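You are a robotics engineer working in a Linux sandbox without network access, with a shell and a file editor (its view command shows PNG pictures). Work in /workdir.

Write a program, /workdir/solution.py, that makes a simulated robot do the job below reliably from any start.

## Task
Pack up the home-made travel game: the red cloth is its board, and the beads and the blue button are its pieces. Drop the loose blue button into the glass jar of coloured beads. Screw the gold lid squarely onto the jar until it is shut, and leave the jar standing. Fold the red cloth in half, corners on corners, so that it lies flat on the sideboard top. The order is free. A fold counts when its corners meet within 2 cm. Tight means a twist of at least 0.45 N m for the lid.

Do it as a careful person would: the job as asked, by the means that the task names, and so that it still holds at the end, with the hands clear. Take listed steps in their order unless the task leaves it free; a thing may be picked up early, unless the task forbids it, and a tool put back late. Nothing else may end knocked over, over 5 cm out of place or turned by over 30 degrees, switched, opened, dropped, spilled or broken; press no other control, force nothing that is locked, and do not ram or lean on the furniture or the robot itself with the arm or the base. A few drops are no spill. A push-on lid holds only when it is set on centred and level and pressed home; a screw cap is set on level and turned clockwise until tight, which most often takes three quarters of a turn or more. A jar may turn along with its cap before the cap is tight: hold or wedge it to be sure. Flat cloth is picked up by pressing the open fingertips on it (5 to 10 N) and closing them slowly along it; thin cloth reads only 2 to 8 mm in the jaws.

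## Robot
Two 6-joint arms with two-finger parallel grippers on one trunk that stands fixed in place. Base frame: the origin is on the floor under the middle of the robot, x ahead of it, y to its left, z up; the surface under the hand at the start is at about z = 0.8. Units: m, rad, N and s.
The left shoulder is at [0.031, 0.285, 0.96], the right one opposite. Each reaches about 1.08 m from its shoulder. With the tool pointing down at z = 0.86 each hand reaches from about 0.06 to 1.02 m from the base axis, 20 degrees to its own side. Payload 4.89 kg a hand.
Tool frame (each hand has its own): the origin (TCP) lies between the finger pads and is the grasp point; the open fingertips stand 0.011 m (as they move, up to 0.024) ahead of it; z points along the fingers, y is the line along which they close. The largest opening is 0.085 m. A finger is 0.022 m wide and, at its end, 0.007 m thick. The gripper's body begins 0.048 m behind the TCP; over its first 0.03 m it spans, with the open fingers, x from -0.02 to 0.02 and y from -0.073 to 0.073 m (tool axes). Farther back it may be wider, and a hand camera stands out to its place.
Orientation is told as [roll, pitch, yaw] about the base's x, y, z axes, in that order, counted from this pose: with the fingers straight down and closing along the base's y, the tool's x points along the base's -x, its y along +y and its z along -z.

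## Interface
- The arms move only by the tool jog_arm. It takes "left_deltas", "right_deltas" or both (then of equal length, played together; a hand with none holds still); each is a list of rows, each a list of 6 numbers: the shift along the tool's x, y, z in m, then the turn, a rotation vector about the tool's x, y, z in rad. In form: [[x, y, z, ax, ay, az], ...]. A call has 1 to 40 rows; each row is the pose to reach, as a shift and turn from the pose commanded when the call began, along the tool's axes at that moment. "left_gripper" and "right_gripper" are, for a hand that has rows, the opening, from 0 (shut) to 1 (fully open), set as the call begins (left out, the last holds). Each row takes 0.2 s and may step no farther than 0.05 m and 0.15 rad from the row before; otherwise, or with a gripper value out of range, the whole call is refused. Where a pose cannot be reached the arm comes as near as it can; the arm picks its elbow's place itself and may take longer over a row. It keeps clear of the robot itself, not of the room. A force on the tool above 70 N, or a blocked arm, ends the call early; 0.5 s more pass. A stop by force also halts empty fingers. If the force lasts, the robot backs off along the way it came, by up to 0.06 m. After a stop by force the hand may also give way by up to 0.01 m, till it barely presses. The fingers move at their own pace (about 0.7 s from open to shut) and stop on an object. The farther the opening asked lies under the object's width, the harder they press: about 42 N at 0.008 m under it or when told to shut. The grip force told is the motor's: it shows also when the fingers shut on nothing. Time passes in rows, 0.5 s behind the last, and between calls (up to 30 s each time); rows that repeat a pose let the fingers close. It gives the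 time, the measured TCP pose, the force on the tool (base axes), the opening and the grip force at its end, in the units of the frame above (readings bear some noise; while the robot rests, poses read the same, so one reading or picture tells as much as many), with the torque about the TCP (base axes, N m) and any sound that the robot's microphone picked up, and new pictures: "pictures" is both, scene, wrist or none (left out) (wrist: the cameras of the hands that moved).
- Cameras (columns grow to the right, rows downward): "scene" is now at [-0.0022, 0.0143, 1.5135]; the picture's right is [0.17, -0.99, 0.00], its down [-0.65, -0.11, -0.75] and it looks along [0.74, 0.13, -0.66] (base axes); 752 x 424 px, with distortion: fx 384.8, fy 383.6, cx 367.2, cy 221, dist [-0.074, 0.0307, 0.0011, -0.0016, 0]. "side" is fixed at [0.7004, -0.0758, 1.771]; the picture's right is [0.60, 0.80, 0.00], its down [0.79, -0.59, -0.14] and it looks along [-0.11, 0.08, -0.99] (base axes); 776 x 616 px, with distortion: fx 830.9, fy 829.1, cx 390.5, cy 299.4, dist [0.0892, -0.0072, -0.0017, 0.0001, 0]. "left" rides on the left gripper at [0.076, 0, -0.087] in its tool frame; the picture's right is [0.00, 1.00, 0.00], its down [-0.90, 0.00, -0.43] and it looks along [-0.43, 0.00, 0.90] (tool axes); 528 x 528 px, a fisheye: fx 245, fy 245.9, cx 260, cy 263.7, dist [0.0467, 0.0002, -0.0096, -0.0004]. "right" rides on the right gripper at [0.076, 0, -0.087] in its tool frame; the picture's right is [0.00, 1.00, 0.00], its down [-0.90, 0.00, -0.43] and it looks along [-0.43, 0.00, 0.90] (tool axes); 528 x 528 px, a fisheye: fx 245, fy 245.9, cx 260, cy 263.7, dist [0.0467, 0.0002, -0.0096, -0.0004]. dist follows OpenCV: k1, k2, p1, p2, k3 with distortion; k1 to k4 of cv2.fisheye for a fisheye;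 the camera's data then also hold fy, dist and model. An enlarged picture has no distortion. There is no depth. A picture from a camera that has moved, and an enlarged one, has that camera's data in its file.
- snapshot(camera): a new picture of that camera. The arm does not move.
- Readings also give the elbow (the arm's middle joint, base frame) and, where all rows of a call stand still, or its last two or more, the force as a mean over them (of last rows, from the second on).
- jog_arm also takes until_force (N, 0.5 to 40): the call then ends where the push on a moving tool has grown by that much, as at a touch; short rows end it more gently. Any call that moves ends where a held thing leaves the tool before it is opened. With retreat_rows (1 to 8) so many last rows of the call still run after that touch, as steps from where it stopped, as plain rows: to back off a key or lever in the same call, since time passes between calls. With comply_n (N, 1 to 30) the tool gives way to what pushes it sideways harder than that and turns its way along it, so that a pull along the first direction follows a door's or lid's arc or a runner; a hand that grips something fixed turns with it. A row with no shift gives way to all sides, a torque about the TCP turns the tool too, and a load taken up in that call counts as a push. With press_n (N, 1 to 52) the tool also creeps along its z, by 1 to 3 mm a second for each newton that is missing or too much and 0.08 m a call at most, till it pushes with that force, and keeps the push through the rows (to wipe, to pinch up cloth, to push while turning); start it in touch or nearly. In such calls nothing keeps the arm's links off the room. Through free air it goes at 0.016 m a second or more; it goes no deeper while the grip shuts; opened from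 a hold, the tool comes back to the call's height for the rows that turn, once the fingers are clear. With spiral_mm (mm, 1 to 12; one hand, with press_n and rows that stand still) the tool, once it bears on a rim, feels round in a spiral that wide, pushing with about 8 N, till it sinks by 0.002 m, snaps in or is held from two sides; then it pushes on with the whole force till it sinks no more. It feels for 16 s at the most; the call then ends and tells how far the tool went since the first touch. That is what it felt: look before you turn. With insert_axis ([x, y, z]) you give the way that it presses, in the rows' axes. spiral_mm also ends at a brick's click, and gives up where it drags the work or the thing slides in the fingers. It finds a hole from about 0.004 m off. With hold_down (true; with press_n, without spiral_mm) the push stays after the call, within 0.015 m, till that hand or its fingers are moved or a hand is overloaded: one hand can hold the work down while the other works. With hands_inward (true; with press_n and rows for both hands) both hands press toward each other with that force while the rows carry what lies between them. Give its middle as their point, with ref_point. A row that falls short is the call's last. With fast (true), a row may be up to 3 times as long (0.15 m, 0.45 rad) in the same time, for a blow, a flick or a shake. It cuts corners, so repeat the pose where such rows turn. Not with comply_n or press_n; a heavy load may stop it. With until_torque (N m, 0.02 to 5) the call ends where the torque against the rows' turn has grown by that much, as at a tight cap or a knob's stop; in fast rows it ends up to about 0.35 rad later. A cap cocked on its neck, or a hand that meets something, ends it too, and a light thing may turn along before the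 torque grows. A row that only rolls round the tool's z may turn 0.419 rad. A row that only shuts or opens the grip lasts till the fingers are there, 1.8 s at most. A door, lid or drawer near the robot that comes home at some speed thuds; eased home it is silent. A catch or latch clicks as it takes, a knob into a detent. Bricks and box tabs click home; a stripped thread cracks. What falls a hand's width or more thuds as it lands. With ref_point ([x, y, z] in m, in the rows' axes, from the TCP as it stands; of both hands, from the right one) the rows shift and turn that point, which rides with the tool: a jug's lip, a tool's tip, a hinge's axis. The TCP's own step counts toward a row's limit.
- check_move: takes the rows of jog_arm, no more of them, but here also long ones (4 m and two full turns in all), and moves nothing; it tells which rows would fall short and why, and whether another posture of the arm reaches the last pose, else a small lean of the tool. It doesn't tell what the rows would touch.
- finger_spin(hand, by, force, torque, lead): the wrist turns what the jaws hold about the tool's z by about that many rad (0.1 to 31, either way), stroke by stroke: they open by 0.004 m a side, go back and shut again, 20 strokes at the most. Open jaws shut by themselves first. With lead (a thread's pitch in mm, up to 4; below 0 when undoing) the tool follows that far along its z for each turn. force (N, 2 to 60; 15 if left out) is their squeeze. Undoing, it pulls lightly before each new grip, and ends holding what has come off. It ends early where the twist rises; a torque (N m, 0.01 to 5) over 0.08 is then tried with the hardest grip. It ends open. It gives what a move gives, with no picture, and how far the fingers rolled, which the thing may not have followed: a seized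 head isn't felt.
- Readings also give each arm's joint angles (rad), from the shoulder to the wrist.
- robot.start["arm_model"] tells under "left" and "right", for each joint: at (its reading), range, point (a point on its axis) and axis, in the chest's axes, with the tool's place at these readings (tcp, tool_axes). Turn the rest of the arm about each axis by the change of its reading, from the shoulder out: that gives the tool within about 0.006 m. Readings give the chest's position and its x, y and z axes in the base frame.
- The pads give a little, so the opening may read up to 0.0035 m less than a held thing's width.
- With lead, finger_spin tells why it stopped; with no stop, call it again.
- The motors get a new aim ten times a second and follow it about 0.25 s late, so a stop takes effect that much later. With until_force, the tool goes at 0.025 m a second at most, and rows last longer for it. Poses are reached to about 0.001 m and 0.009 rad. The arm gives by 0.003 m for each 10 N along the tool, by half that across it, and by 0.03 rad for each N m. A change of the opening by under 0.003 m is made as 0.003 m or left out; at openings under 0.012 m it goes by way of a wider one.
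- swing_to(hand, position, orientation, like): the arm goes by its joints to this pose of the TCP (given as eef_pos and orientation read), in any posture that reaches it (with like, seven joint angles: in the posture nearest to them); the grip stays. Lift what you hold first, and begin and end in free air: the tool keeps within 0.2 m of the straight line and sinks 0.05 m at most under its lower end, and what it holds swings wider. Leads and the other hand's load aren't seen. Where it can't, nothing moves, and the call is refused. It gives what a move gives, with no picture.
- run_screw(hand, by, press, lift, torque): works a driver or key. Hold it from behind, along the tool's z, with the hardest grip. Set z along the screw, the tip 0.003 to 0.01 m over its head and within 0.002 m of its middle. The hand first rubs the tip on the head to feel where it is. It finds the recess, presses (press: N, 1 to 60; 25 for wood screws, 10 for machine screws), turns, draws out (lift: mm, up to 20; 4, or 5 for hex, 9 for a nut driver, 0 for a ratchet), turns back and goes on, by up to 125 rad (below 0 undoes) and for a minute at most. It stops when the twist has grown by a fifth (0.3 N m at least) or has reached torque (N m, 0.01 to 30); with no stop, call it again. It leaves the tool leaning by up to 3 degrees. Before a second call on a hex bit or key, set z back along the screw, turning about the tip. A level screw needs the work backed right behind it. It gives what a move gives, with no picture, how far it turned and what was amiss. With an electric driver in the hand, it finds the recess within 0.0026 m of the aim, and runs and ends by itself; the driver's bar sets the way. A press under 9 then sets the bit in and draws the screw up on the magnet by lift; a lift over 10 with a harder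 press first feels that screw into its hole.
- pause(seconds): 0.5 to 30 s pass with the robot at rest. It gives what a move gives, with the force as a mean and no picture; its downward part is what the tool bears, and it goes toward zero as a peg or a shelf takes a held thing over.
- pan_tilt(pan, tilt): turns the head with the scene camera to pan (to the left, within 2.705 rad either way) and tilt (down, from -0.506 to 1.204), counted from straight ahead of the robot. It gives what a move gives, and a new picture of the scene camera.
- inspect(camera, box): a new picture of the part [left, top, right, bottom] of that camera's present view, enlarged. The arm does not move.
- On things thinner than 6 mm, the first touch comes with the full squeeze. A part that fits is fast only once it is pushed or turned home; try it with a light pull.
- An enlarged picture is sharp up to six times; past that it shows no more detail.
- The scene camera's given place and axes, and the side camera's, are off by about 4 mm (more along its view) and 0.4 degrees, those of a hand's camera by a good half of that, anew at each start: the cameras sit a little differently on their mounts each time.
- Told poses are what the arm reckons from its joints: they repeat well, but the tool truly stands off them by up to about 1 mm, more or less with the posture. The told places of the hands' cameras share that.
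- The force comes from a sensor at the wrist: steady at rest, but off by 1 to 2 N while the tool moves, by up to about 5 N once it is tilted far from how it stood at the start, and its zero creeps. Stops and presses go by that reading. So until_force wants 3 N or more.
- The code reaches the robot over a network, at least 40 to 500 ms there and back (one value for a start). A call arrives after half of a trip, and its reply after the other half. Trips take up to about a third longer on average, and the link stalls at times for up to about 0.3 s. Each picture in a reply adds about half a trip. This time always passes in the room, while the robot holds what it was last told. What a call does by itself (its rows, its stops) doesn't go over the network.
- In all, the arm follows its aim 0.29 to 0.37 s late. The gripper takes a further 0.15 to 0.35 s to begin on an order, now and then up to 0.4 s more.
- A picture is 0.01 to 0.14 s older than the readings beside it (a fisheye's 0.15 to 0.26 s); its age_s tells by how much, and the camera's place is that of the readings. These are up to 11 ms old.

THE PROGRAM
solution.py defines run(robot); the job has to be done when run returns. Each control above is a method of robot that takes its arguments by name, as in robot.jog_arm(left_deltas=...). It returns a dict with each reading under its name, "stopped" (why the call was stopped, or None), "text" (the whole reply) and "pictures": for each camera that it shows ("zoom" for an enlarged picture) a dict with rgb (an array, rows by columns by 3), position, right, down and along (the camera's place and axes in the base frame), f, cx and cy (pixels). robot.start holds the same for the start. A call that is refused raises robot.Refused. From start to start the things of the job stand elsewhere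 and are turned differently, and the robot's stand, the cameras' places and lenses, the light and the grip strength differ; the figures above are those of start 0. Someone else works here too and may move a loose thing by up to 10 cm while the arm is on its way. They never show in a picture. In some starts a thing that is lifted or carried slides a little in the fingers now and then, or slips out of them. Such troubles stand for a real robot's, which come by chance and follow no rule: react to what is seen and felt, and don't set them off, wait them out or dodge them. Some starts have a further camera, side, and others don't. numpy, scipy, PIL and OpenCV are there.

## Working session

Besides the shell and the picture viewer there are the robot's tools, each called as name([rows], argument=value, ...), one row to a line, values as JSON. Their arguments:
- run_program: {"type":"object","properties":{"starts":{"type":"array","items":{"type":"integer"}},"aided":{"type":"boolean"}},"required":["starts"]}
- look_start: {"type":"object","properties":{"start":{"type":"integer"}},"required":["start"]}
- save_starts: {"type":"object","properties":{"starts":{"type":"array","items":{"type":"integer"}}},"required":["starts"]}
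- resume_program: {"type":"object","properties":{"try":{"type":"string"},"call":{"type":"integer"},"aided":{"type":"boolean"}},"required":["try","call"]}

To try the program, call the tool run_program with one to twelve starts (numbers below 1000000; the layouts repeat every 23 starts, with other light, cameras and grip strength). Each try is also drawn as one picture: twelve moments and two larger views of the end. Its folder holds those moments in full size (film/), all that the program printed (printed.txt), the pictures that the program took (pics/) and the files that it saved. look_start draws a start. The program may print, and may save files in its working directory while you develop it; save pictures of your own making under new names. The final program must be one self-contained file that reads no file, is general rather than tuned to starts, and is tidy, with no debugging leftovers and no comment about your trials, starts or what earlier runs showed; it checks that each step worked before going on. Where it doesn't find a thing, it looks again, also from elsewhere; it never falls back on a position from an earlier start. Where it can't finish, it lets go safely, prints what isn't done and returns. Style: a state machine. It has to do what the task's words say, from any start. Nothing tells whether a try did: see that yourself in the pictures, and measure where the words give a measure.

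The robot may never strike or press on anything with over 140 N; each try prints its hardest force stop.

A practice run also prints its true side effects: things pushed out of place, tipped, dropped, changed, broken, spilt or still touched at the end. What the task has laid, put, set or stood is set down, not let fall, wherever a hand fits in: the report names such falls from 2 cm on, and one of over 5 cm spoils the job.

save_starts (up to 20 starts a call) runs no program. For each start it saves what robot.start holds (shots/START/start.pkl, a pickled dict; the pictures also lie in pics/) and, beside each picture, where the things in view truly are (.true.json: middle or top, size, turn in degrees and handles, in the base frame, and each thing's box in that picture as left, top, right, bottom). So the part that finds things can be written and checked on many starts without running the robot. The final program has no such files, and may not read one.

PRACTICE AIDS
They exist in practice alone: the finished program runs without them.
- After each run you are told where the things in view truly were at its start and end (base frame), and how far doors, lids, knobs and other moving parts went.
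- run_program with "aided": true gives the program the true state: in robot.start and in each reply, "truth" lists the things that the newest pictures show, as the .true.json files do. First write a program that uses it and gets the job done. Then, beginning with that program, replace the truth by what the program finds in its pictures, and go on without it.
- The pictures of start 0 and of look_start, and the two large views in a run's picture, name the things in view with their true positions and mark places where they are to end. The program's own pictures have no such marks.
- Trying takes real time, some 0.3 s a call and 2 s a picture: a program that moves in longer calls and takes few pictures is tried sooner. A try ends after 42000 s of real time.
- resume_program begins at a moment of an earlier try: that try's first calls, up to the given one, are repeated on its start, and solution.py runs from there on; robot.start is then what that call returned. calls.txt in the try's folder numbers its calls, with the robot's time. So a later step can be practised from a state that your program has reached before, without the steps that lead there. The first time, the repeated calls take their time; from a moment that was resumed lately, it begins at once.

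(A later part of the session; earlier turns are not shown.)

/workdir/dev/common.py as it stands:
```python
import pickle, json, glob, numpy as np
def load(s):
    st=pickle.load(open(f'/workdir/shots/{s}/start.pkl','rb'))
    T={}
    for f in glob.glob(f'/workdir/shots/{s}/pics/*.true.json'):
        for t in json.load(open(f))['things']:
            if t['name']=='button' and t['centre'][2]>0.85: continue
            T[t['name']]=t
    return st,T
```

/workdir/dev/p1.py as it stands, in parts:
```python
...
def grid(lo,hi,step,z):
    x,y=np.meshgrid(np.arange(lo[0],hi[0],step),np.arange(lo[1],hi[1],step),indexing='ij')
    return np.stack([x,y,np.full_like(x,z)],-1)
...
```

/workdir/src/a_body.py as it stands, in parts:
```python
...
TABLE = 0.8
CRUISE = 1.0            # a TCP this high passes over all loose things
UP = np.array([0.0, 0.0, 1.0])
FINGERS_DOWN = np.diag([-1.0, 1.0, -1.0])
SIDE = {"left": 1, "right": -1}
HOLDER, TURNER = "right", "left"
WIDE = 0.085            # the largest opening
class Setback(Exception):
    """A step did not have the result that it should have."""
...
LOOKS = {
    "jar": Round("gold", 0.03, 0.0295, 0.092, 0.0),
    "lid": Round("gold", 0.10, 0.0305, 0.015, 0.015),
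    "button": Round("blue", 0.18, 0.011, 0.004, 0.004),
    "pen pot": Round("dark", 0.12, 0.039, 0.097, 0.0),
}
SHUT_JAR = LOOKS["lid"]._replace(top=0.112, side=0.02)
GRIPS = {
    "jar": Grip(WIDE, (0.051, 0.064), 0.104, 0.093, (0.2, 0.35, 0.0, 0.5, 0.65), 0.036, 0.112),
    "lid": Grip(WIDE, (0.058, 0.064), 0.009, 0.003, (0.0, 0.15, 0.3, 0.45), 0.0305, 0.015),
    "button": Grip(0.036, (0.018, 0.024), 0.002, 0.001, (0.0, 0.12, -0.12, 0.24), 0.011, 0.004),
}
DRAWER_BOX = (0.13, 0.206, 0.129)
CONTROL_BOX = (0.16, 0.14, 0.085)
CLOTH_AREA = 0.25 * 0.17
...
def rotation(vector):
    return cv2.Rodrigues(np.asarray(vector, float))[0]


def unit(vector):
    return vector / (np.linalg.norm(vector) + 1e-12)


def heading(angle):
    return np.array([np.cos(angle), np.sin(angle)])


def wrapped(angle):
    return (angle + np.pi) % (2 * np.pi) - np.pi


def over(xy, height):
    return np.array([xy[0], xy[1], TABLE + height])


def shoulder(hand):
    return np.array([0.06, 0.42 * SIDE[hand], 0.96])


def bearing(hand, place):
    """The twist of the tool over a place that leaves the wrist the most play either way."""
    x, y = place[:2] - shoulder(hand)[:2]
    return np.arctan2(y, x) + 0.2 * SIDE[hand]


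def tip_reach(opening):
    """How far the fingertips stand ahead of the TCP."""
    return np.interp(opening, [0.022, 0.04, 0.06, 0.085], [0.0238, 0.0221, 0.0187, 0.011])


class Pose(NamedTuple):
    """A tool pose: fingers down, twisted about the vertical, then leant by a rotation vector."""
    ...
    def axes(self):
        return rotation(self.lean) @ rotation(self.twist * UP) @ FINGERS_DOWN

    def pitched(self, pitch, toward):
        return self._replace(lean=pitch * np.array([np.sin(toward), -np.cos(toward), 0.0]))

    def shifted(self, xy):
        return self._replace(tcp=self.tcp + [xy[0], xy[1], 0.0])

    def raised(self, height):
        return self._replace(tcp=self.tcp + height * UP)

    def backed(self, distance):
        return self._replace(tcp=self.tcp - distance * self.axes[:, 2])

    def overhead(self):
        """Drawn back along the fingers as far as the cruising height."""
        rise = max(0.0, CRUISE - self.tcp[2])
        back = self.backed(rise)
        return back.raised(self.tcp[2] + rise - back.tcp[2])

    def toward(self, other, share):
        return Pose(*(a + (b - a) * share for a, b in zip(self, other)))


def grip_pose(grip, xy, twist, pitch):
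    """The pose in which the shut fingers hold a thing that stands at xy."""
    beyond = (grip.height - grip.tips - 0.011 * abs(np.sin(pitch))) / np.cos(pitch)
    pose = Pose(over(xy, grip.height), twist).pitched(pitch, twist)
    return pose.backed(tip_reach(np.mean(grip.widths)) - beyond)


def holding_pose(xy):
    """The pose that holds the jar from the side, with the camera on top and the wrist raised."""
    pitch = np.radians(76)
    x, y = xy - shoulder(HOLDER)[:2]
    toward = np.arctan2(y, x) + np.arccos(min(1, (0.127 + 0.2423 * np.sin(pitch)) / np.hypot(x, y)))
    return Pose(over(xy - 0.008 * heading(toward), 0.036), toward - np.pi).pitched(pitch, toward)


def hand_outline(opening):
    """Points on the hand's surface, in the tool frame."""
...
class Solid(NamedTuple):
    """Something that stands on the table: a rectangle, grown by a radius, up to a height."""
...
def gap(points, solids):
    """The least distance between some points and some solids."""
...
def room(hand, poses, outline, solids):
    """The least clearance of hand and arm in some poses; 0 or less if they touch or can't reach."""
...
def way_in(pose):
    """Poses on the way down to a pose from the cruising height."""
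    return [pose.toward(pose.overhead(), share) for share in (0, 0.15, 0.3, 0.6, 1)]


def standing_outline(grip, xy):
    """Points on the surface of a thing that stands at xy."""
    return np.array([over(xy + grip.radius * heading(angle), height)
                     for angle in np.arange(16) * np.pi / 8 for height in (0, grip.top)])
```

Create /workdir/src/b_eyes.py:
```python
# ---------------------------------------------------------------- seeing

class View:
    """A picture as maps of colour, balanced on the white top, that can be read at points in space."""

    def __init__(self, picture, tool_axes=None, opening=WIDE):
        self.picture, self.tool_axes, self.opening = picture, tool_axes, opening
        self.eye = np.array(picture["position"], float)
        self.axes = np.array([picture["right"], picture["down"], picture["along"]], float)
        rgb = picture["rgb"].astype(np.float32)
        grey = rgb.mean(2)
        bright = rgb[grey >= np.percentile(grey, 80)]
        unclipped = bright[bright.max(1) < 250]
        red, green, blue = cv2.split(rgb / (np.median(unclipped if len(unclipped) > 500 else bright, 0) + 1))
        total = red + green + blue + 0.15
        self.maps = {"gold": (np.minimum(red, green) - blue) / total,
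                     "red": (red - np.maximum(green, blue)) / total,
                     "blue": (blue - red) / total,
                     "dark": -np.log(total / 3.15)}

    def remount(self, error):
        """Move the camera by a shift and a turn, given in its own axes."""
        self.eye = self.eye + self.axes.T @ error[:3]
        self.axes = rotation(error[3:]).T @ self.axes
        return self

    def pixels(self, rays):
        camera = self.picture
        k = camera["dist"]
        x, y, z = np.moveaxis(rays @ self.axes.T, -1, 0)
        aside = np.hypot(x, y) + 1e-9
        angle = np.minimum(np.arctan2(aside, z), 1.1)
        if camera["model"] == "fisheye":
            spread = angle * np.polyval([*k[::-1], 1], angle ** 2)
        else:
            spread = np.tan(angle) * np.polyval([k[4], k[1], k[0], 1], np.tan(angle) ** 2)
        column = camera["cx"] + camera["f"] * spread * x / aside
        row = camera["cy"] + camera["fy"] * spread * y / aside
        rows, columns = camera["rgb"].shape[:2]
        inside = (angle < 1.06) & (column > 1) & (row > 1) & (column < columns - 2) & (row < rows - 2)
        return column.astype(np.float32), row.astype(np.float32), inside

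    def past_fingers(self, rays):
        if self.tool_axes is None:
            return True
        x, y, z = np.moveaxis(rays @ self.tool_axes, -1, 0)
        inward = np.maximum(-x, 1e-6)
        level = 0.062 * z / inward - 0.087
        between = 0.09 * abs(y) / inward < self.opening / 2 - 0.005
        return (level > tip_reach(self.opening) + 0.005) | (between & (level > -0.035))

    def sample(self, colour, points):
        """The colour's strength at a 2-D array of points, and which of them are in sight."""
        rays = points - self.eye
        column, row, inside = self.pixels(rays)
        return cv2.remap(self.maps[colour], column, row, cv2.INTER_LINEAR), inside & self.past_fingers(rays)

    def weight(self, points):
        """Near views count for more; this is 1 at half a metre."""
        return (0.25 / np.sum((points - self.eye) ** 2, -1)) ** 2


def plane(area, margin, step, height):
    """A level grid of points over an area (its least and its greatest xy) and a margin of cells."""
    low, high = area[0] - np.multiply(margin, step), area[1] + np.multiply(margin, step)
    x, y = np.meshgrid(np.arange(low[0], high[0], step), np.arange(low[1], high[1], step), indexing="ij")
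    return np.dstack([x, y, np.full_like(x, TABLE + height)])


def peak(scores, points, least):
    best = np.unravel_index(scores.argmax(), scores.shape)
    return points[best][:2] if scores[best] >= least else None


def find_round(views, look, area):
    """Where in the area most of a round thing's outline shows, or None."""
    step = 0.002
    margin = int((look.radius + 0.008) / step) + 1

    def at(grid, radius, angle=0.0):
        i, j = margin + np.rint(radius * heading(angle) / step).astype(int)
        return grid[i:i + grid.shape[0] - 2 * margin, j:j + grid.shape[1] - 2 * margin]

    points = plane(area, margin, step, look.top)
    votes = voters = 0
    for view in views:
        top, seen = view.sample(look.colour, points)
        around = np.minimum(top, view.sample(look.colour, points - look.side * UP)[0])
        weights = (seen * view.weight(points) / 24).astype(np.float32)
        for angle in np.arange(24) * np.pi / 12:
            if look.side:
                contrast = at(top, look.radius - 0.005, angle) - at(around, look.radius + 0.005, angle)
            else:
                beside = np.maximum(at(top, look.radius - 0.007, angle), at(top, look.radius + 0.007, angle))
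                contrast = at(top, look.radius, angle) - beside
            votes = votes + at(weights, look.radius, angle) * np.clip(contrast / look.contrast, 0, 1)
            voters = voters + at(weights, look.radius, angle)
    scores = votes / np.maximum(voters, np.maximum(1, 0.7 * views[-1].weight(at(points, 0))))
    return peak(scores + 0.05 * cv2.GaussianBlur(scores, (0, 0), 2), at(points, 0), 0.5)


def fit_round(view, look, xy):
    """Fit a round thing's outline near xy: its place, and the share of the outline that fits."""
    normals = heading(np.arange(60) * np.pi / 30).T
    model = np.c_[normals, np.ones(len(normals))]
    for span in (0.008, 0.006, 0.005):
        across = np.linspace(-span, span, 41)
        height = TABLE + look.top - look.side * (normals @ (view.eye[:2] - xy) > look.radius)
        spokes = xy + normals[:, None] * (look.radius + across)[:, None]
        profile, seen = view.sample(look.colour, np.dstack([spokes, np.outer(height, np.ones(41))]))
        inner, outer = profile[:, :4].mean(1), profile[:, -4:].mean(1)
        edge = -np.gradient(profile, axis=1) if look.side else profile - np.maximum(inner, outer)[:, None]
        usable = seen.all(1) & ((inner - outer if look.side else edge.max(1)) > 0.6 * look.contrast)
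        edge = np.maximum(edge - 0.3 * edge.max(1, keepdims=True), 0) + 1e-9
        offsets = edge @ across / edge.sum(1)
        weights = 1.0 * usable
        for tolerance in (0.004, 0.002, 0.001, 0.001):
            change = np.linalg.solve((model.T * weights) @ model + np.diag([0.1, 0.1, 3]),
                                     (model.T * weights) @ offsets)
            misses = offsets - model @ change
            weights = usable / (1 + (misses / tolerance) ** 2) ** 2
        xy = xy + change[:2]
    return xy, np.mean(usable & (abs(misses) < 0.0012))


def mount_errors(sightings):
    """How each hand's camera sits off its told pose, from (hand, view, thing, xy) that should agree."""
    names = sorted({name for _, _, name, _ in sightings})
    model = np.zeros((len(sightings), 2, 12 + 2 * len(names)))
    for rows, (hand, view, name, xy) in zip(model, sightings):
        ray = over(xy, LOOKS[name].top) - view.eye
        onto_level = np.c_[np.eye(2), -ray[:2] / ray[2]]
        camera, thing = 6 * list(SIDE).index(hand), 12 + 2 * names.index(name)
        rows[:, camera:camera + 6] = -onto_level @ np.vstack([view.axes, np.cross(view.axes, ray)]).T
        rows[:, thing:thing + 2] = np.eye(2)
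    model = model.reshape(-1, model.shape[2])
    places = np.ravel([xy for *_, xy in sightings])
    spread = np.r_[np.tile(np.repeat([0.0025, 0.004], 3), 2), np.full(2 * len(names), 100.0)]
    weights = np.ones(len(places))
    for tolerance in (0.004, 0.002, 0.001, 0.001):
        unknowns = np.linalg.solve((model.T * weights) @ model + np.diag((0.0005 / spread) ** 2),
                                   (model.T * weights) @ places)
        weights = 1 / (1 + ((places - model @ unknowns) / tolerance) ** 2)
    return dict(zip(SIDE, unknowns[:12].reshape(2, 6)))


def mosaic(views, colour, points, treat=lambda values: values):
    """The weighted mean of what some views show at a grid of points."""
    total = weights = 0
    for view in views:
        values, seen = view.sample(colour, points)
        weight = seen * view.weight(points)
        total, weights = total + weight * treat(values), weights + weight
    return total / np.maximum(weights, 0.01)


def straight_edges(views, points, axis):
    """How clearly the views show an edge across the grid's x (axis 0) or y (axis 1)."""
    along, across = ((13, 1), (1, 11)) if axis == 0 else ((1, 13), (11, 1))

    def edges(values):
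        slope = abs(cv2.blur(np.gradient(cv2.GaussianBlur(values, (0, 0), 0.8), axis=axis), along))
        slope = slope / (slope + 0.02)
        return slope - cv2.blur(slope, across)

    return mosaic(views, "dark", points, edges)


def find_drawer_box(views, area):
    """The middle of the drawer box, by the edges of its foot and its top."""
    step = 0.0025
    nx, ny = np.rint(np.array(DRAWER_BOX[:2]) / 2 / step).astype(int)
    scores = 0
    for height in (0, DRAWER_BOX[2]):
        points = plane(area, (nx, ny), step, height)
        ends = cv2.blur(straight_edges(views, points, 0), (2 * ny, 1))[:, ny:-ny]
        flanks = cv2.blur(straight_edges(views, points, 1), (1, 2 * nx))[nx:-nx]
        edges = [ends[:-2 * nx], ends[2 * nx:], flanks[:, :-2 * ny], flanks[:, 2 * ny:]]
        scores = scores + np.mean(np.minimum(edges, 0.2), 0) / 2
    return peak(scores, points[nx:-nx, ny:-ny], 0.06)


def find_control_box(views, area):
    """The middle of the heat press's control box, by its blue top."""
    step = 0.005
    nx, ny = np.rint(np.array(CONTROL_BOX[:2]) / step).astype(int)
    points = plane(area, 0, step, CONTROL_BOX[2])
    blue = mosaic(views, "blue", points, lambda values: values > 0.06)
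    blue = cv2.morphologyEx(blue, cv2.MORPH_CLOSE, np.ones((nx // 2, 1)))
    foot = mosaic(views, "blue", points - CONTROL_BOX[2] * UP, lambda values: values > 0.06)
    block = np.minimum(blue, cv2.morphologyEx(foot, cv2.MORPH_CLOSE, np.ones((nx * 3 // 4, 1))))
    return peak(cv2.blur(block, (ny, nx)), points, 0.5)


def find_back_edge(views, area):
    """The x of the sideboard's back edge."""
    points = plane(area, 0, 0.0025, 0)
    found = peak(np.median(straight_edges(views, points, 0), 1), points[:, 0], 0.1)
    return None if found is None else found[0]


class Cloth(NamedTuple):
    near: dict          # the corners nearer the robot, by the hand on their side
    far: dict
    area: float

    @property
    def middle(self):
        return np.mean([*self.near.values(), *self.far.values()], 0)

    @property
    def along(self):
        """The direction from the near edge to the far one."""
        return unit(sum(self.far[hand] - self.near[hand] for hand in SIDE))

    def outward(self, hand):
        return SIDE[hand] * np.array([-self.along[1], self.along[0]])


def find_cloth(views, area, step=0.001):
    """The largest patch of the cloth's red in the area, or None."""
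    points = plane(area, 0, step, 0.001)
    red = mosaic(views, "red", points)
    mask = cv2.morphologyEx((red > 0.11).astype(np.uint8), cv2.MORPH_OPEN, np.ones((3, 3)))
    count, labels, stats, _ = cv2.connectedComponentsWithStats(mask)
    areas = stats[:, cv2.CC_STAT_AREA] * step ** 2
    patches = [i for i in range(1, count)
               if 0.2 < areas[i] / CLOTH_AREA < 1.4 and np.median(red[labels == i]) > 0.295]
    if not patches:
        return None
    patch = max(patches, key=lambda i: areas[i])
    cells = points[labels == patch][:, :2]
    turn = wrapped(4 * np.radians(cv2.minAreaRect(cells.astype(np.float32) * 1000)[2])) / 4
    near, far = ({hand: cells[np.argmax(cells @ heading(turn + side * diagonal))] for hand, side in SIDE.items()}
                 for diagonal in (0.75 * np.pi, 0.25 * np.pi))
    return Cloth(near, far, areas[patch])


# ---------------------------------------------------------------- moving

class Arms:
    """The robot's controls in terms of poses in the base frame."""

    def __init__(self, robot):
        self.robot = robot
        self.reading = robot.start
        self.mounts = {hand: np.zeros(6) for hand in SIDE}

    def pose(self, hand):
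        tcp = np.array(self.reading[hand + "_eef_pos"], float)
        turn = Rotation.from_euler("xyz", self.reading[hand + "_orientation"]).as_matrix()
        lean = unit(np.cross(UP, turn[:, 2])) * np.arccos(min(1.0, turn[2, 2]))
        level = rotation(-lean) @ turn
        easy = bearing(hand, tcp)
        return Pose(tcp, easy + wrapped(np.arctan2(level[1, 0], level[0, 0]) - easy), lean)

    def width(self, hand):
        return self.reading[hand + "_width"]

    def twisting(self, hand):
        """The torque that resists turning the hand clockwise, seen from above."""
        return self.reading[hand + "_ft_torque"][2]

    def look(self, hand):
        picture = self.robot.snapshot(camera=hand)["pictures"][hand]
        return View(picture, self.pose(hand).axes, self.width(hand)).remount(self.mounts[hand])

    def jog(self, rows, opening=None, **options):
        """One jog_arm call with rows for each hand named; gives the reason if it was stopped."""
        for hand in rows:
            options[hand + "_deltas"] = np.asarray(rows[hand], float).tolist()
            if opening is not None:
                options[hand + "_gripper"] = float(min(1.0, opening / WIDE))
        try:
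            self.reading = self.robot.jog_arm(**options)
        except self.robot.Refused as refusal:
            raise Setback(f"a move was refused: {refusal}") from refusal
        return self.reading["stopped"]

    def stay(self, hands, rows=1, **options):
        return self.jog({hand: np.zeros((rows, 6)) for hand in hands}, **options)

    def follow(self, ways, step=0.04, rest=0, **options):
        """Take each hand named through its list of poses; gives the reason if it was stopped."""
        track = [{hand: self.pose(hand) for hand in ways}]
        for poses in zip(*ways.values()):
            start, goal = track[-1], dict(zip(ways, poses))
            count = 1 + int(max(max(np.linalg.norm(b.tcp - a.tcp) / step,
                                    (np.linalg.norm(b.lean - a.lean) + abs(b.twist - a.twist)) / 0.135)
                                for a, b in zip(start.values(), poses)))
            track += [{hand: start[hand].toward(goal[hand], (i + 1) / count) for hand in ways}
                      for i in range(count)]
        track += track[-1:] * rest
        for first in range(1, len(track), 40):
            rows = {}
            for hand in ways:
                here = self.pose(hand)
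                rows[hand] = [np.r_[here.axes.T @ (poses[hand].tcp - here.tcp),
                                    Rotation.from_matrix(here.axes.T @ poses[hand].axes).as_rotvec()]
                              for poses in track[first:first + 40]]
            if self.jog(rows, **options):
                break
        return self.reading["stopped"]

    def move(self, ways, **options):
        """Like follow, for ways on which nothing should be met."""
        stopped = self.follow(ways, **options)
        if stopped:
            raise Setback(f"a move was stopped: {stopped}")
        for hand, way in ways.items():
            if np.linalg.norm(self.pose(hand).tcp - way[-1].tcp) > 0.006:
                raise Setback(f"the {hand} hand fell short of its goal")

    def travel(self, goals, opening=None):
        """Up to the cruising height, across, and down to the goals, to rest there."""
        ways = {hand: [self.pose(hand).overhead(), goal.overhead(), goal] for hand, goal in goals.items()}
        self.move(ways, opening=opening, rest=1)

    def lower_to_touch(self, hand, depth, force=4):
        """Go straight down by the depth at most; tells whether something was met."""
        return bool(self.follow({hand: [self.pose(hand).raised(-depth)]}, step=0.0025, until_force=force))

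    def park(self, *hands):
        goals = {hand: Pose(np.array([0.33, 0.28 * SIDE[hand], 1.1]), 0.0) for hand in hands}
        goals = {hand: goal for hand, goal in goals.items()
                 if np.linalg.norm(self.pose(hand).tcp - goal.tcp) > 0.01}
        if goals:
            self.travel(goals)
```

```text
New file created successfully at /workdir/src/b_eyes.py
```

```bash
cd /workdir; cat > src/c_job.py <<'EOF'
# ---------------------------------------------------------------- planning

AMPLE, TIGHT = 0.02, 0.006      # clearances: more is no better, less will not do
PINCH = 0.019                   # the opening with which the cloth is pinched
LID_SEATED = 0.1208             # the TCP's height over the table when the held lid is on the thread


def around(xy, reach):
    return xy - reach, xy + reach


def roomiest(options, clearance):
    """Of some (cost, option), the one with the most clearance for its cost; None if all are too tight."""
    best, best_score = None, -np.inf
    for cost, option in sorted(options, key=lambda pair: pair[0]):
        if AMPLE - cost <= best_score:
            break
        clear = min(AMPLE, clearance(option))
        if clear >= TIGHT and clear - cost > best_score:
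            best, best_score = option, clear - cost
    return best


def best_grip(grip, places, solids, hands=tuple(SIDE)):
    """The (hand, twist, pitch) with which a thing can be gripped at all of some places, or None."""
    outline = hand_outline(grip.opening)
    options = [(0.0015 * (rank + abs(turn)) + 0.01 * max(np.linalg.norm(places - shoulder(hand)[:2], axis=1)),
                (hand, bearing(hand, places[0]) + turn, pitch))
               for hand, (rank, pitch), turn in product(hands, enumerate(grip.pitches), np.linspace(-2.6, 2.6, 21))]

    def clearance(option):
        poses = [pose for xy in places for pose in way_in(grip_pose(grip, xy, *option[1:]))]
        return room(option[0], poses, outline, solids)

    return roomiest(options, clearance)


def low_way(hand, start, goal, floor, outline, solids):
    """Poses from start to goal that stay as near the height `floor` as things allow, or None."""
    ends = [room(hand, [pose], outline, solids) - 0.001 for pose in (start, goal)]
    first, last = (pose.raised(floor - pose.tcp[2]) for pose in (start, goal))
    sideways = unit(np.cross(UP, last.tcp - first.tcp))
    best, least = None, np.inf
    for share, swerve in [(0.5, 0), *product((0.15, 0.5, 0.85), (-0.12, -0.06, 0.06, 0.12))]:
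        bend = first.toward(last, share).shifted(swerve * sideways)
        poses = [a.toward(b, part) for a, b in ((first, bend), (bend, last))
                 for part in np.linspace(0, 1, 2 + int(np.linalg.norm(b.tcp - a.tcp) / 0.018))[:-1]] + [last]
        gone = np.r_[0, np.cumsum(np.linalg.norm(np.diff([pose.tcp for pose in poses], axis=0), axis=1))]
        needs = np.minimum(0.012, np.minimum(ends[0] + gone / 4, ends[1] + (gone[-1] - gone) / 4))
        lifts = [next((lift for lift in np.arange(0, 0.2, 0.01)
                       if room(hand, [pose.raised(lift)], outline, solids) >= need), np.inf)
                 for pose, need in zip(poses, needs)]
        cost = 0.018 * sum(lifts) + 0.01 * gone[-1]
        if cost < least:
            least = cost
            best = [pose.raised(max(lifts[max(i - 1, 0):i + 2])) for i, pose in enumerate(poses)] + [goal]
    return best


def holding_way(xy):
    """The holder's poses from the cruising height to the jar."""
    hold = holding_pose(xy)
    beside = hold.shifted(-0.08 * hold.axes[:2, 2]).raised(0.01)
    return [beside.raised(CRUISE - beside.tcp[2]), beside, beside.toward(hold, 0.5), hold]


def holder_solids(xy):
    """The room that the holder's fingers, camera, body and wrist take at the jar."""
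    back = -unit(holding_pose(xy).axes[:2, 2])
    return [Solid(xy + distance * back, (0, 0), radius, top) for distance, radius, top in
            ((0.06, 0.08, 0.08), (0.087, 0.024, 0.16), (0.16, 0.05, 0.13), (0.25, 0.1, 0.16))]


def turning_pose(xy, height):
    """The turner's pose over the jar, wound back for a long clockwise turn."""
    return Pose(over(xy, height), bearing(TURNER, xy) + 2.2)


def corner_pose(cloth, hand, corner, inset):
    """The pose, camera outward, whose shut tips touch the top `inset` along the cloth from a corner."""
    twist = np.arctan2(*cloth.along[::-1]) - SIDE[hand] * np.pi / 2
    tips = over(corner + inset * cloth.along - 0.013 * cloth.outward(hand), 0)
    return Pose(tips, twist).pitched(0.05, twist).backed(tip_reach(0))


def fold_way(cloth, hand):
    """An arch of poses from the pinch at a far corner to the near corner, low enough to leave slack."""
    start = corner_pose(cloth, hand, cloth.far[hand], -0.012)
    end = corner_pose(cloth, hand, cloth.near[hand], 0.016)
    rise = 0.44 * np.linalg.norm(end.tcp - start.tcp)
    return [start.toward(end, (1 - np.cos(angle)) / 2).raised(0.004 + rise * np.sin(angle))
            for angle in np.linspace(0, np.pi, 17)]


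# ---------------------------------------------------------------- the job

JAR_OUT = "the jar stands where it can be held"
BUTTON_IN = "the button is in the jar"
LID_SHUT = "the lid is screwed shut"
FOLDED = "the cloth is folded"
JAR_BACK = "the jar stands in its own place"
TRIES = 6


class Load(NamedTuple):
    """What a hand carries, the pose in which it was gripped and where it stood."""
    hand: str
    name: str
    pose: Pose
    xy: np.ndarray


class Job:
    """The state machine. A state is a method that gives the next one; a Setback leads to recover."""

    def __init__(self, robot):
        self.arms = Arms(robot)
        self.cloth = None
        self.places = {}            # of the round things that stand on the top
        self.fixtures = {}          # solids for the wall, the press and the drawer box
        self.jar_home = None
        self.load = None
        self.jar_held = False
        self.lid_on = False
        self.goal = None
        self.done = set()
        self.setbacks = []

    def run(self):
        state = self.find_board
        while state:
            print(f"{self.arms.reading['t']:.0f} s: {state.__name__}")
            try:
                state = state()
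            except Setback as setback:
                print("   ", setback)
                self.setbacks.append(self.goal)
                state = self.recover if self.setbacks.count(self.goal) <= TRIES else self.finish

    # ------------------------------------------------------------ shared steps

    def look_of(self, name):
        return SHUT_JAR if name == "jar" and self.lid_on else LOOKS[name]

    def solids(self, but=None):
        solids = [solid for group in self.fixtures.values() for solid in group]
        for name in self.places.keys() - {but}:
            size = GRIPS.get(name) or LOOKS[name]._replace(radius=0.042)
            solids.append(Solid(self.places[name], (0, 0), size.radius, size.top))
        if self.jar_held:
            solids += holder_solids(self.places["jar"])
        if FOLDED in self.done:
            corners = [*self.cloth.near.values(), *self.cloth.far.values()]
            solids.append(Solid(self.cloth.middle, np.ptp(corners, axis=0) / 2, 0, 0.015))
        return solids

    def place_of(self, name):
        if name not in self.places:
            raise Setback(f"the {name} has not been found")
        return self.places[name]

    def sight(self, view, name):
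        """Update a thing's place from a view; tells whether the view shows it."""
        look = self.look_of(name)
        xy, fit = fit_round(view, look, self.places[name])
        if fit < 0.7:
            guess = find_round([view], look, around(self.places[name], 0.14))
            if guess is not None:
                xy, fit = fit_round(view, look, guess)
        if fit >= 0.55:
            self.places[name] = xy
        return fit >= 0.55

    def confirm(self, hand, name, within=0.008):
        """Look with a hand: the thing has to be where it is thought to be. Gives its exact place."""
        expected, view = self.place_of(name), self.arms.look(hand)
        if name not in [thing for thing in self.places if self.sight(view, thing)]:
            raise Setback(f"the {name} is not to be seen where it was")
        if np.linalg.norm(self.places[name] - expected) > within:
            raise Setback(f"the {name} is {100 * np.linalg.norm(self.places[name] - expected):.1f} cm from where it was")
        return self.places[name]

    def make_way_for(self, hand):
        if not self.jar_held:
            self.arms.park(*SIDE.keys() - {hand})

    def holds(self, hand, name):
        least, most = GRIPS[name].widths
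        return least < self.arms.width(hand) < most

    def pick(self, name, choice):
        """Close in on a thing, looking at it on the way, and grip it."""
        if choice is None:
            raise Setback(f"there is no room to grip the {name}")
        (hand, twist, pitch), arms, grip = choice, self.arms, GRIPS[name]
        self.make_way_for(hand)
        arms.travel({hand: grip_pose(grip, self.places[name], twist, pitch).backed(0.1)}, grip.opening)
        for distance in (0.04, 0.004 if name == "button" else 0.0):
            pose = grip_pose(grip, self.confirm(hand, name), twist, pitch)
            arms.move({hand: [pose.backed(distance)]}, step=0.01, rest=1, until_force=8)
        if name == "button":
            arms.lower_to_touch(hand, 0.012)
            arms.move({hand: [arms.pose(hand).raised(0.002)]})
        arms.stay([hand], opening=0)
        if not self.holds(hand, name):
            raise Setback(f"the jaws read {1000 * arms.width(hand):.1f} mm, which is not the {name}")
        self.load = Load(hand, name, arms.pose(hand), self.places.pop(name))

    def carry(self, goal):
        """Carry the load to a pose, no higher over the top than need be."""
        (hand, name, gripped, xy), arms = self.load, self.arms
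        outline = np.vstack([hand_outline(arms.width(hand)),
                             (standing_outline(GRIPS[name], xy) - gripped.tcp) @ gripped.axes])
        way = low_way(hand, arms.pose(hand), goal, gripped.tcp[2] + 0.01, outline, self.solids())
        if way is None:
            raise Setback(f"there is no clear way for the {name}")
        arms.move({hand: way}, step=0.02, rest=1)
        if not self.holds(hand, name):
            raise Setback(f"the {name} has left the fingers")

    def put(self, xy):
        """Set the load down at a place, turned as it was, and see that it stands there."""
        (hand, name, gripped, origin), arms = self.load, self.arms
        self.carry(gripped.shifted(xy - origin).raised(0.01))
        if not arms.lower_to_touch(hand, 0.018):
            raise Setback(f"the {name} does not come to rest")
        self.load, self.places[name] = None, xy
        arms.stay([hand], opening=GRIPS[name].opening)
        arms.move({hand: [arms.pose(hand).backed(0.06)]}, step=0.02, rest=1)
        self.confirm(hand, name, within=0.015)

    def release_jar(self):
        way = holding_way(self.places["jar"])
        self.arms.stay([HOLDER], opening=WIDE)
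        self.jar_held = False
        self.arms.move({HOLDER: way[1::-1]}, step=0.025)

    # ------------------------------------------------------------ states: looking and choosing

    def find_board(self):
        """Find the cloth, around which the game lies."""
        arms, area = self.arms, (np.array([0.3, -0.7]), np.array([1.1, 0.7]))
        self.cloth = find_cloth([View(arms.robot.start["pictures"]["scene"])], area, 0.004)
        for pan in (0.0, 0.5, -0.5):
            if self.cloth is None:
                arms.park(*SIDE)
                picture = arms.robot.pan_tilt(pan=pan, tilt=0.8)["pictures"]["scene"]
                self.cloth = find_cloth([View(picture)], area, 0.004)
        if self.cloth is None:
            print("    the red cloth is not to be seen")
        return self.survey if self.cloth else self.finish

    def survey(self):
        """Look the top over with both hands, from other places after each setback."""
        arms, middle = self.arms, self.cloth.middle
        stand = middle + (0.05 * self.cloth.along if FOLDED in self.done else 0)
        stand = stand + 0.03 * (heading(2.4 * len(self.setbacks)) - heading(0))
        views = []
        for ahead, left, twist in ((-0.04, 0.14, 0.0), (0.06, 0.1, 1.4), (0.13, 0.07, 0.0), (0.06, 0.1, -1.4)):
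            arms.travel({hand: Pose(over(stand + [ahead, left + 0.17 * (side - 1)], 0.27), side * twist).pitched(0.2, 0)
                         for hand, side in SIDE.items()}, WIDE)
            views += [(hand, arms.look(hand)) for hand in SIDE]
        area = stand + [-0.21, -0.55], stand + [0.38, 0.5]
        self.note_round_things(views, area)
        views = [view for _, view in views]
        self.note_fixtures(views, area)
        self.cloth = find_cloth(views, around(middle, 0.28), 0.002) or self.cloth
        return self.choose

    def note_round_things(self, views, area):
        """Find the round things, and correct the cameras' poses so that the views agree on them."""
        away = {"button": BUTTON_IN in self.done, "lid": self.lid_on}
        looks = {name: self.look_of(name) for name in LOOKS if not away.get(name)}
        guesses = {name: find_round([view for _, view in views], look, area) for name, look in looks.items()}
        self.places = {name: xy for name, xy in guesses.items() if xy is not None}
        fits = [(hand, view, looks[name], *fit_round(view, looks[name], xy))
                for (hand, view), (name, xy) in product(views, self.places.items())]
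        errors = mount_errors([fit[:4] for fit in fits if fit[4] > 0.8])
        for hand in SIDE:
            self.arms.mounts[hand] += errors[hand]
        views = [view.remount(errors[hand]) for hand, view in views]
        for name, guess in list(self.places.items()):
            places = [xy for xy, fit in (fit_round(view, looks[name], guess) for view in views) if fit > 0.6]
            if places:
                self.places[name] = np.median(places, 0)
            else:
                del self.places[name]

    def note_fixtures(self, views, area):
        box, control = find_drawer_box(views, area), find_control_box(views, area)
        edge = find_back_edge(views, (area[0] + [0.3, 0.3], area[1] + [0.1, -0.2]))
        if box is not None:
            self.fixtures.setdefault("box", [Solid(box - [0.006, 0], (0.071, 0.103), 0, DRAWER_BOX[2])])
        if control is not None:
            self.fixtures.setdefault("press", [Solid(control, (0.09, 0.07), 0, CONTROL_BOX[2]),
                                               Solid(control + [0.075, 0.25], (0.17, 0.16), 0, 0.135),
                                               Solid(control + [0.095, 0.25], (0.1, 0.15), 0, 0.38)])
        if edge is not None:
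            self.fixtures.setdefault("wall", [Solid(np.array([edge + 0.53, 0]), (0.5, 2), 0, 2)])

    def choose(self):
        """Go on with the first part of the job that is neither done nor given up."""
        for goal, state in ((JAR_OUT, self.bring_jar), (BUTTON_IN, self.pick_button), (LID_SHUT, self.bring_lid),
                            (FOLDED, self.pinch_cloth), (JAR_BACK, self.return_jar)):
            possible = goal in (JAR_OUT, FOLDED) or JAR_OUT in self.done
            if possible and goal not in self.done and self.setbacks.count(goal) < TRIES:
                self.goal = goal
                return state
        return self.finish

    def achieved(self):
        self.done.add(self.goal)
        return self.choose

    # ------------------------------------------------------------ states: jar

    def bring_jar(self):
        """Stand the jar beside the cloth, with room for both hands and for the fold."""
        cloth, grip, jar, solids = self.cloth, GRIPS["jar"], self.place_of("jar"), self.solids(but="jar")
        small = [solid for solid in solids if solid.top < 0.03]

        def clearance(xy):
            outline, standing = standing_outline(grip, xy), [Solid(xy, (0, 0), grip.radius, grip.top)]
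            return min(gap(outline, solids) - 0.02, gap(outline, small) - 0.03,
                       room(HOLDER, holding_way(xy), hand_outline(WIDE), solids),
                       room(TURNER, way_in(turning_pose(xy, LID_SEATED)), hand_outline(WIDE), solids),
                       *(room(hand, fold_way(cloth, hand), hand_outline(PINCH), standing) for hand in SIDE))

        spot = roomiest([(0.03 * (abs(ahead) + aside) + 0.003 * (hand == HOLDER),
                          cloth.middle + ahead * cloth.along + aside * cloth.outward(hand))
                         for hand, ahead, aside in product(SIDE, np.arange(-0.12, 0.13, 0.02), (0.17, 0.19, 0.23))],
                        clearance)
        if spot is None:
            raise Setback("there is no free spot for the jar")
        self.pick("jar", best_grip(grip, [jar, spot], solids))
        if self.jar_home is None:
            self.jar_home = self.load.xy
        self.put(spot)
        return self.achieved()

    def return_jar(self):
        """Stand the jar where it stood, a little to the free side if that is a cramped place."""
        grip, jar, solids = GRIPS["jar"], self.place_of("jar"), self.solids(but="jar")
        spot = roomiest([(distance / 2, self.jar_home + distance * heading(angle))
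                         for distance, angle in product((0, 0.01, 0.02), np.arange(8) * np.pi / 4)],
                        lambda xy: gap(standing_outline(grip, xy), solids) / 2 + 0.002)
        if spot is None:
            raise Setback("the jar's place is taken")
        self.pick("jar", best_grip(grip, [spot, jar], solids))
        self.put(spot)
        return self.achieved()

    # ------------------------------------------------------------ states: button

    def pick_button(self):
        choice = best_grip(GRIPS["button"], [self.place_of("button")], self.solids(but="button"))
        if choice is None:
            return self.draw_button_out
        self.pick("button", choice)
        return self.drop_button

    def draw_button_out(self):
        raise Setback("there is no room to grip the button")

    def drop_button(self):
        """Let the button go just inside the jar's mouth, then look in."""
        arms, hand, jar = self.arms, self.load.hand, self.place_of("jar")
        twist = bearing(hand, jar)
        peering = Pose(over(jar + 0.05 * heading(twist), 0.16), twist)
        self.carry(peering)
        mouth = Pose(over(self.confirm(hand, "jar"), 0.145), twist)
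        arms.move({hand: [mouth]}, step=0.02)
        if arms.lower_to_touch(hand, 0.018) or not self.holds(hand, "button"):
            raise Setback("the button did not get into the jar's mouth")
        self.load = None
        arms.stay([hand], rows=3, opening=0.027)
        arms.move({hand: [mouth, peering]}, step=0.02, rest=1)
        blue, seen = arms.look(hand).sample("blue", plane(around(self.places["jar"], 0.034), 0, 0.001, 0.042))
        if np.sum(seen & (blue > 0.17)) < 30:
            raise Setback("the button is not to be seen in the jar")
        return self.achieved()

    # ------------------------------------------------------------ states: lid

    def upright_lid_grip(self, xy):
        solids = self.solids(but="lid") + holder_solids(self.place_of("jar"))
        return best_grip(GRIPS["lid"]._replace(pitches=(0.0,)), [xy], solids, [TURNER])

    def bring_lid(self):
        """Where the turner can't grip the lid from straight above, lay it where it can."""
        if self.lid_on or self.upright_lid_grip(self.place_of("lid")):
            return self.hold_jar
        grip, lid, solids = GRIPS["lid"], self.places["lid"], self.solids(but="lid")
        edge = np.mean(list(self.cloth.far.values()), 0)
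        spots = [edge + offset for offset in product((-0.04, 0, 0.04), np.arange(-0.12, 0.17, 0.04))]
        spot = roomiest([(0.02 * np.linalg.norm(xy - lid), xy) for xy in spots],
                        lambda xy: gap(standing_outline(grip, xy), solids) - 0.02 if self.upright_lid_grip(xy) else 0)
        if spot is None:
            raise Setback("there is no free spot for the lid")
        self.pick("lid", best_grip(grip, [lid, spot], solids))
        self.put(spot)
        return self.hold_jar

    def hold_jar(self):
        """Grip the jar's body from the side, while the turner's camera watches from above."""
        arms, jar = self.arms, self.place_of("jar")
        way = holding_way(jar)
        if room(HOLDER, way, hand_outline(WIDE), self.solids(but="jar")) < TIGHT / 2:
            self.done.discard(JAR_OUT)
            raise Setback("there is no room to hold the jar where it stands")
        self.make_way_for(HOLDER)
        arms.travel({HOLDER: way[0]}, WIDE)
        arms.move({HOLDER: [way[1].raised(0.03)]})
        arms.move({HOLDER: [way[1]]}, step=0.01, until_force=8)
        arms.travel({TURNER: turning_pose(jar, 0.17)}, WIDE)
        arms.move({HOLDER: holding_way(self.confirm(TURNER, "jar"))[1:]}, step=0.01, until_force=6)
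        self.jar_held = True
        arms.stay([HOLDER], opening=0)
        if not 0.066 < arms.width(HOLDER) < 0.075:
            raise Setback("the holder has not got the jar")
        self.confirm(TURNER, "jar")
        return self.screw_lid if self.lid_on else self.pick_lid

    def pick_lid(self):
        self.pick("lid", self.upright_lid_grip(self.place_of("lid")))
        return self.seat_lid

    def seat_lid(self):
        """Centre the lid over the mouth and let it feel its way onto the thread."""
        arms, jar = self.arms, self.places["jar"]
        above = turning_pose(jar, LID_SEATED + 0.02)
        self.carry(above)
        lifted = arms.pose(TURNER).tcp[2] - self.load.pose.tcp[2]
        lid, fit = fit_round(arms.look(TURNER), LOOKS["lid"]._replace(top=LOOKS["lid"].top + lifted), jar)
        print('DBG lid in hand', lid - jar, fit)
        if fit < 0.4 or np.linalg.norm(lid - jar) > 0.006:
            raise Setback("the lid does not sit squarely in the fingers")
        arms.move({TURNER: [above.shifted(jar - lid)]})
        arms.lower_to_touch(TURNER, 0.025, force=3)
        if arms.pose(TURNER).tcp[2] > TABLE + LID_SEATED + 0.0015:
            arms.stay([TURNER], rows=3, press_n=8, spiral_mm=6)
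        if not self.holds(TURNER, "lid") or arms.pose(TURNER).tcp[2] > TABLE + LID_SEATED + 0.004:
            raise Setback("the lid has not sunk onto the thread")
        self.load, self.lid_on = None, True
        return self.screw_lid

    def screw_lid(self):
        """Turn the lid clockwise, with a fresh grip for each stroke, until it is snug."""
        arms, jar = self.arms, self.places["jar"]
        height = LID_SEATED
        for _ in range(4):
            arms.stay([TURNER], opening=0.07)
            start = turning_pose(jar, height)
            arms.move({TURNER: [start.raised(arms.pose(TURNER).tcp[2] - start.tcp[2])]})
            arms.move({TURNER: [start]}, step=0.005, until_force=6)
            arms.stay([TURNER], opening=0)
            while self.holds(TURNER, "lid") and arms.pose(TURNER).twist > bearing(TURNER, jar) - 1.5:
                if arms.jog({TURNER: np.outer([1, 2, 3, 4, 5, 6, 7, 8, 8], [0, 0, 0, 0, 0, 0.1])],
                            press_n=6, until_torque=0.25):
                    return self.tighten_lid
            if not self.holds(TURNER, "lid"):
                raise Setback("the turner has not got the lid")
            height = arms.pose(TURNER).tcp[2] - TABLE
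        raise Setback("the lid does not get snug")

    def tighten_lid(self):
        """Turn on in small steps until the lid is well past tight, then let go and look at it."""
        arms = self.arms
        for _ in range(30):
            arms.jog({TURNER: [[0, 0, 0, 0, 0, 0.025]] * 2})
            if arms.twisting(TURNER) > 0.65:
                break
        twist, height = arms.twisting(TURNER), arms.pose(TURNER).tcp[2] - TABLE
        print(f"    twist {twist:.2f} N m, drawn down by {1000 * (LID_SEATED - height):.1f} mm")
        if twist < 0.55:
            raise Setback("the lid is not tight")
        arms.stay([TURNER], opening=0.07)
        arms.move({TURNER: [arms.pose(TURNER).raised(0.06)]}, step=0.02, rest=1)
        self.confirm(TURNER, "jar")
        arms.park(TURNER)
        self.release_jar()
        return self.achieved()

    # ------------------------------------------------------------ states: cloth

    def see_cloth(self):
        cloth = find_cloth([self.arms.look(hand) for hand in SIDE], around(self.cloth.middle, 0.25))
        if cloth is None:
            raise Setback("the cloth is not to be seen")
        return cloth

    def pinching(self):
        return [hand for hand in SIDE if 0.0006 < self.arms.width(hand) < 0.009]

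    def pinch_cloth(self):
        """Pinch up the two far corners."""
        arms = self.arms
        arms.travel({hand: fold_way(self.cloth, hand)[6].raised(0.02) for hand in SIDE}, PINCH)
        self.cloth = cloth = self.see_cloth()
        print('DBG cloth', cloth)
        if cloth.area < 0.85 * CLOTH_AREA:
            raise Setback("the cloth does not lie open")
        if min(room(hand, fold_way(cloth, hand), hand_outline(PINCH), self.solids()) for hand in SIDE) <= 0:
            self.done.discard(JAR_OUT)
            raise Setback("there is no room for the fold")
        for deeper in (0.0, 0.005, 0.01):
            empty = [hand for hand in SIDE if hand not in self.pinching()]
            poses = {hand: fold_way(cloth, hand)[0].shifted(-deeper * cloth.along) for hand in empty}
            arms.move({hand: [pose.raised(0.015)] for hand, pose in poses.items()}, opening=PINCH)
            arms.move({hand: [pose.raised(0.003)] for hand, pose in poses.items()})
            arms.stay(empty, rows=5, press_n=8)
            arms.stay(empty, opening=0, press_n=8)
            if len(self.pinching()) == 2:
                return self.fold_cloth
        raise Setback("a corner of the cloth does not come up")

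    def fold_cloth(self):
        """Carry the far corners over, and lay them on the near ones where those are seen to lie."""
        arms, cloth = self.arms, self.cloth
        ways = {hand: fold_way(cloth, hand) for hand in SIDE}
        for first, last in ((1, 4), (4, 13)):
            if arms.follow({hand: way[first:last] for hand, way in ways.items()}, rest=1) or len(self.pinching()) < 2:
                raise Setback("a corner of the cloth has left the fingers")
        near = self.see_cloth().near
        print('DBG near', near)
        for hand, way in ways.items():
            end = corner_pose(cloth, hand, near[hand], 0.006).raised(0.004)
            change = end.tcp - way[-1].tcp
            ways[hand] = [pose.shifted(share * change) for pose, share in zip(way[13:], (0.25, 0.5, 0.75, 1))]
        arms.move(ways)
        arms.stay(SIDE, rows=3, opening=PINCH)
        arms.move({hand: [way[-1].raised(0.04)] for hand, way in ways.items()}, step=0.01)
        return self.check_fold

    def check_fold(self):
        """Corners that miss each other show as an outline that is longer or wider than half the cloth."""
        self.arms.move({hand: [fold_way(self.cloth, hand)[11].raised(0.04)] for hand in SIDE}, rest=1)
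        spread, self.cloth = self.cloth, self.see_cloth()
        cloth = self.cloth
        print('DBG folded', cloth, [np.linalg.norm(cloth.far[h] - cloth.near[h]) for h in SIDE])
        longer = max(2 * np.linalg.norm(cloth.far[hand] - cloth.near[hand])
                     - np.linalg.norm(spread.far[hand] - spread.near[hand]) for hand in SIDE)
        wider = (np.linalg.norm(cloth.near["left"] - cloth.near["right"])
                 - np.linalg.norm(spread.near["left"] - spread.near["right"]))
        if max(longer, wider) > 0.015:
            raise Setback(f"the corners miss each other by about {100 * max(longer, wider):.1f} cm")
        return self.achieved()

    # ------------------------------------------------------------ states: setbacks and the end

    def let_go(self):
        """Set down what is carried, open both hands and draw them clear, whatever else fails."""
        for step in (self.put_load_back, self.lower_load, self.open_and_rise):
            try:
                step()
            except Setback as setback:
                print("   ", setback)

    def put_load_back(self):
        if self.load and self.holds(self.load.hand, self.load.name):
            self.put(self.load.xy)

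    def lower_load(self):
        load, self.load = self.load, None
        if load and self.holds(load.hand, load.name):
            self.arms.lower_to_touch(load.hand, self.arms.pose(load.hand).tcp[2] - load.pose.tcp[2] + 0.005)

    def open_and_rise(self):
        arms = self.arms
        for hand in [TURNER] if self.jar_held else SIDE:
            if arms.pose(hand).tcp[2] < CRUISE - 0.005:
                arms.stay([hand], opening=arms.width(hand) + 0.012)
                arms.follow({hand: [arms.pose(hand).overhead()]}, step=0.02)
        if self.jar_held:
            arms.park(TURNER)
            self.release_jar()

    def recover(self):
        self.let_go()
        return self.survey if self.cloth else self.find_board

    def finish(self):
        self.let_go()
        try:
            self.arms.park(*SIDE)
        except Setback as setback:
            print("   ", setback)
        for goal in (BUTTON_IN, LID_SHUT, FOLDED, JAR_BACK):
            print("done:" if goal in self.done else "NOT done:", goal)


def run(robot):
    Job(robot).run()
EOF
python - <<'EOF'
import re
s=open('/workdir/src/b_eyes.py').read()
s=s.replace('''from (hand, view, thing, xy) that should agree."""
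    names = sorted({name for _, _, name, _ in sightings})
    model = np.zeros((len(sightings), 2, 12 + 2 * len(names)))
    for rows, (hand, view, name, xy) in zip(model, sightings):
        ray = over(xy, LOOKS[name].top) - view.eye''','''from (hand, view, look, xy) that should agree."""
    things = sorted({look for _, _, look, _ in sightings})
    model = np.zeros((len(sightings), 2, 12 + 2 * len(things)))
    for rows, (hand, view, look, xy) in zip(model, sightings):
        ray = over(xy, look.top) - view.eye''').replace('12 + 2 * names.index(name)','12 + 2 * things.index(look)').replace('np.full(2 * len(names), 100.0)','np.full(2 * len(things), 100.0)')
s=s.replace('return xy, np.mean(usable & (abs(misses) < 0.0012))','return xy, np.mean(usable & (abs(misses) < 0.0012)) * (abs(change[2]) < 0.002)')
open('/workdir/src/b_eyes.py','w').write(s)
EOF
cat > dev/wrap.py <<'EOF'


# ---- development wrapper: logs every call
import pickle as _pk, builtins as _bi
np.set_printoptions(precision=4, suppress=True, linewidth=200)
_log = open('log.txt', 'a')
def print(*a):
    _bi.print(*a, file=_log, flush=True)
    if str(a[0]).startswith(('   ', 'NOT')): _bi.print(*[str(x)[:150] for x in a])
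class _Spy:
    def __init__(s, r): s.r = r; s.start = r.start; s.Refused = r.Refused; s.n = 0
    def __getattr__(s, name):
        def call(**kw):
            o = getattr(s.r, name)(**kw); s.n += 1
            opt = {k: (round(v, 3) if isinstance(v, float) else v) for k, v in kw.items() if not k.endswith('deltas')}
            for h in SIDE:
                if h + '_deltas' in kw:
                    print(f"#{s.n} {o['t']:.1f} {h[0]} n{len(kw[h+'_deltas'])} {opt or ''} p{o[h+'_eef_pos']} o{o[h+'_orientation']} F{o[h+'_force']} T{o[h+'_ft_torque'][2]} w{o[h+'_width']} g{o[h+'_finger_force']}", 'STOP ' + o['stopped'][:150] if o['stopped'] else '')
            if name != 'jog_arm': print(f"#{s.n} {name} {opt}")
            else:
                ex = [l for l in o['text'].split('\n') if not l.startswith(('t:', 'left_', 'right_', 'chest', 'head')) and 'joints allow' not in l and l != o['stopped'] and 'stops so far' not in l]
                if ex: print('  EX', ex)
            t = o.get('truth')
            if t and name == 'snapshot':
                t = t.get('things', []) if isinstance(t, dict) else t
                print('  TRUE', *[(x['name'], x.get('own_corners') or x['centre'], x.get('tilt', x.get('top_z'))) for x in t if x['name'] in ('bead jar', 'lid', 'red patch') or x['name'] == 'button' and not (0.865 < x['centre'][2] < 0.88 and x['centre'][1] < -0.25)])
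            return o
        return call
def run(robot):
    job = Job(_Spy(robot))
    choose = job.choose
    def logged():
        print('DBG', job.places, {k: v[0].xy for k, v in job.fixtures.items()}, job.arms.mounts)
        _pk.dump({k: (tuple(v) if k == 'cloth' else {a: [tuple(x) for x in b] for a, b in v.items()} if k == 'fixtures' else v) for k, v in vars(job).items() if k not in ('arms', 'choose', 'load')} | {'mounts': job.arms.mounts}, open(f'state{job.arms.robot.n}.pkl', 'wb'))
        return choose()
    logged.__name__ = 'choose'
    job.choose = logged
    job.run()
EOF
cat > dev/build.sh <<'EOF'
cd /workdir
cat src/a_body.py src/b_eyes.py src/c_job.py > dev/sol.py
if [ "$1" = final ]; then grep -v "print('DBG" dev/sol.py > solution.py; else cat dev/sol.py dev/wrap.py $1 > solution.py; fi
EOF
sh dev/build.sh
cat > dev/t1.py <<'EOF'
import pickle,time,sys
from sol import *
from common import load
np.set_printoptions(precision=1,suppress=True,linewidth=200)
class R: pass
def mk(o,h): return View(o['pictures'][h],Rotation.from_euler('xyz',o[h+'_orientation']).as_matrix()@FINGERS_DOWN,o[h+'_width'])
bad=[]
for s in range(32):
    st,T=load(s); c=find_cloth([View(st['pictures']['scene'])],(np.array([0.3,-0.7]),np.array([1.1,0.7])),0.004)
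    bad.append(None if c is None else int(1e3*np.linalg.norm(c.middle-T['red patch']['centre'][:2])))
print(bad)
for s in [2,3,4,5,7,8,9,11,15,16,17,18]:
    d=pickle.load(open(f'/workdir/runs/012_start{s}/survey.pkl','rb')); T=d['T']; st,_=load(s)
    r=R(); r.start=st; j=Job(r); c=np.array(T['red patch']['centre'][:2]); t=time.time()
    views=[(h,mk(o,h)) for o in d['o'] for h in SIDE]; area=c+[-0.21,-0.55],c+[0.38,0.5]
    j.note_round_things(views,area); vs=[v for _,v in views]; j.note_fixtures(vs,area); cl=find_cloth(vs,around(c,0.28),0.002)
    e=lambda n,m:(j.places[n]-T[m]['centre'][:2])*1e3 if n in j.places else None
    f=lambda n,x:(j.fixtures[n][0].xy-x)*1e3 if n in j.fixtures else None
    print(s,e('jar','bead jar'),e('lid','lid'),e('button','button'),e('pen pot','pen pot'),f('box',c+[0.229,-0.39]),f('press',c+[-0.07,0.34]),f('wall',[c[0]+0.834,0]),(cl.middle-c)*1e3,round(time.time()-t,1))
EOF
cd dev; python t1.py
```

```text
Traceback (most recent call last):
  File "/workdir/dev/t1.py", line 2, in <module>
    from sol import *
  File "/workdir/dev/sol.py", line 1012
    if arms.jog({TURNER: np.outer([1, 2, 3, 4, 5, 6, 7, 8, 8], [0, 0, 0, 0, 0, 0.1])],
                                                                                    ^
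SyntaxError: closing parenthesis ']' does not match opening parenthesis '{'
```

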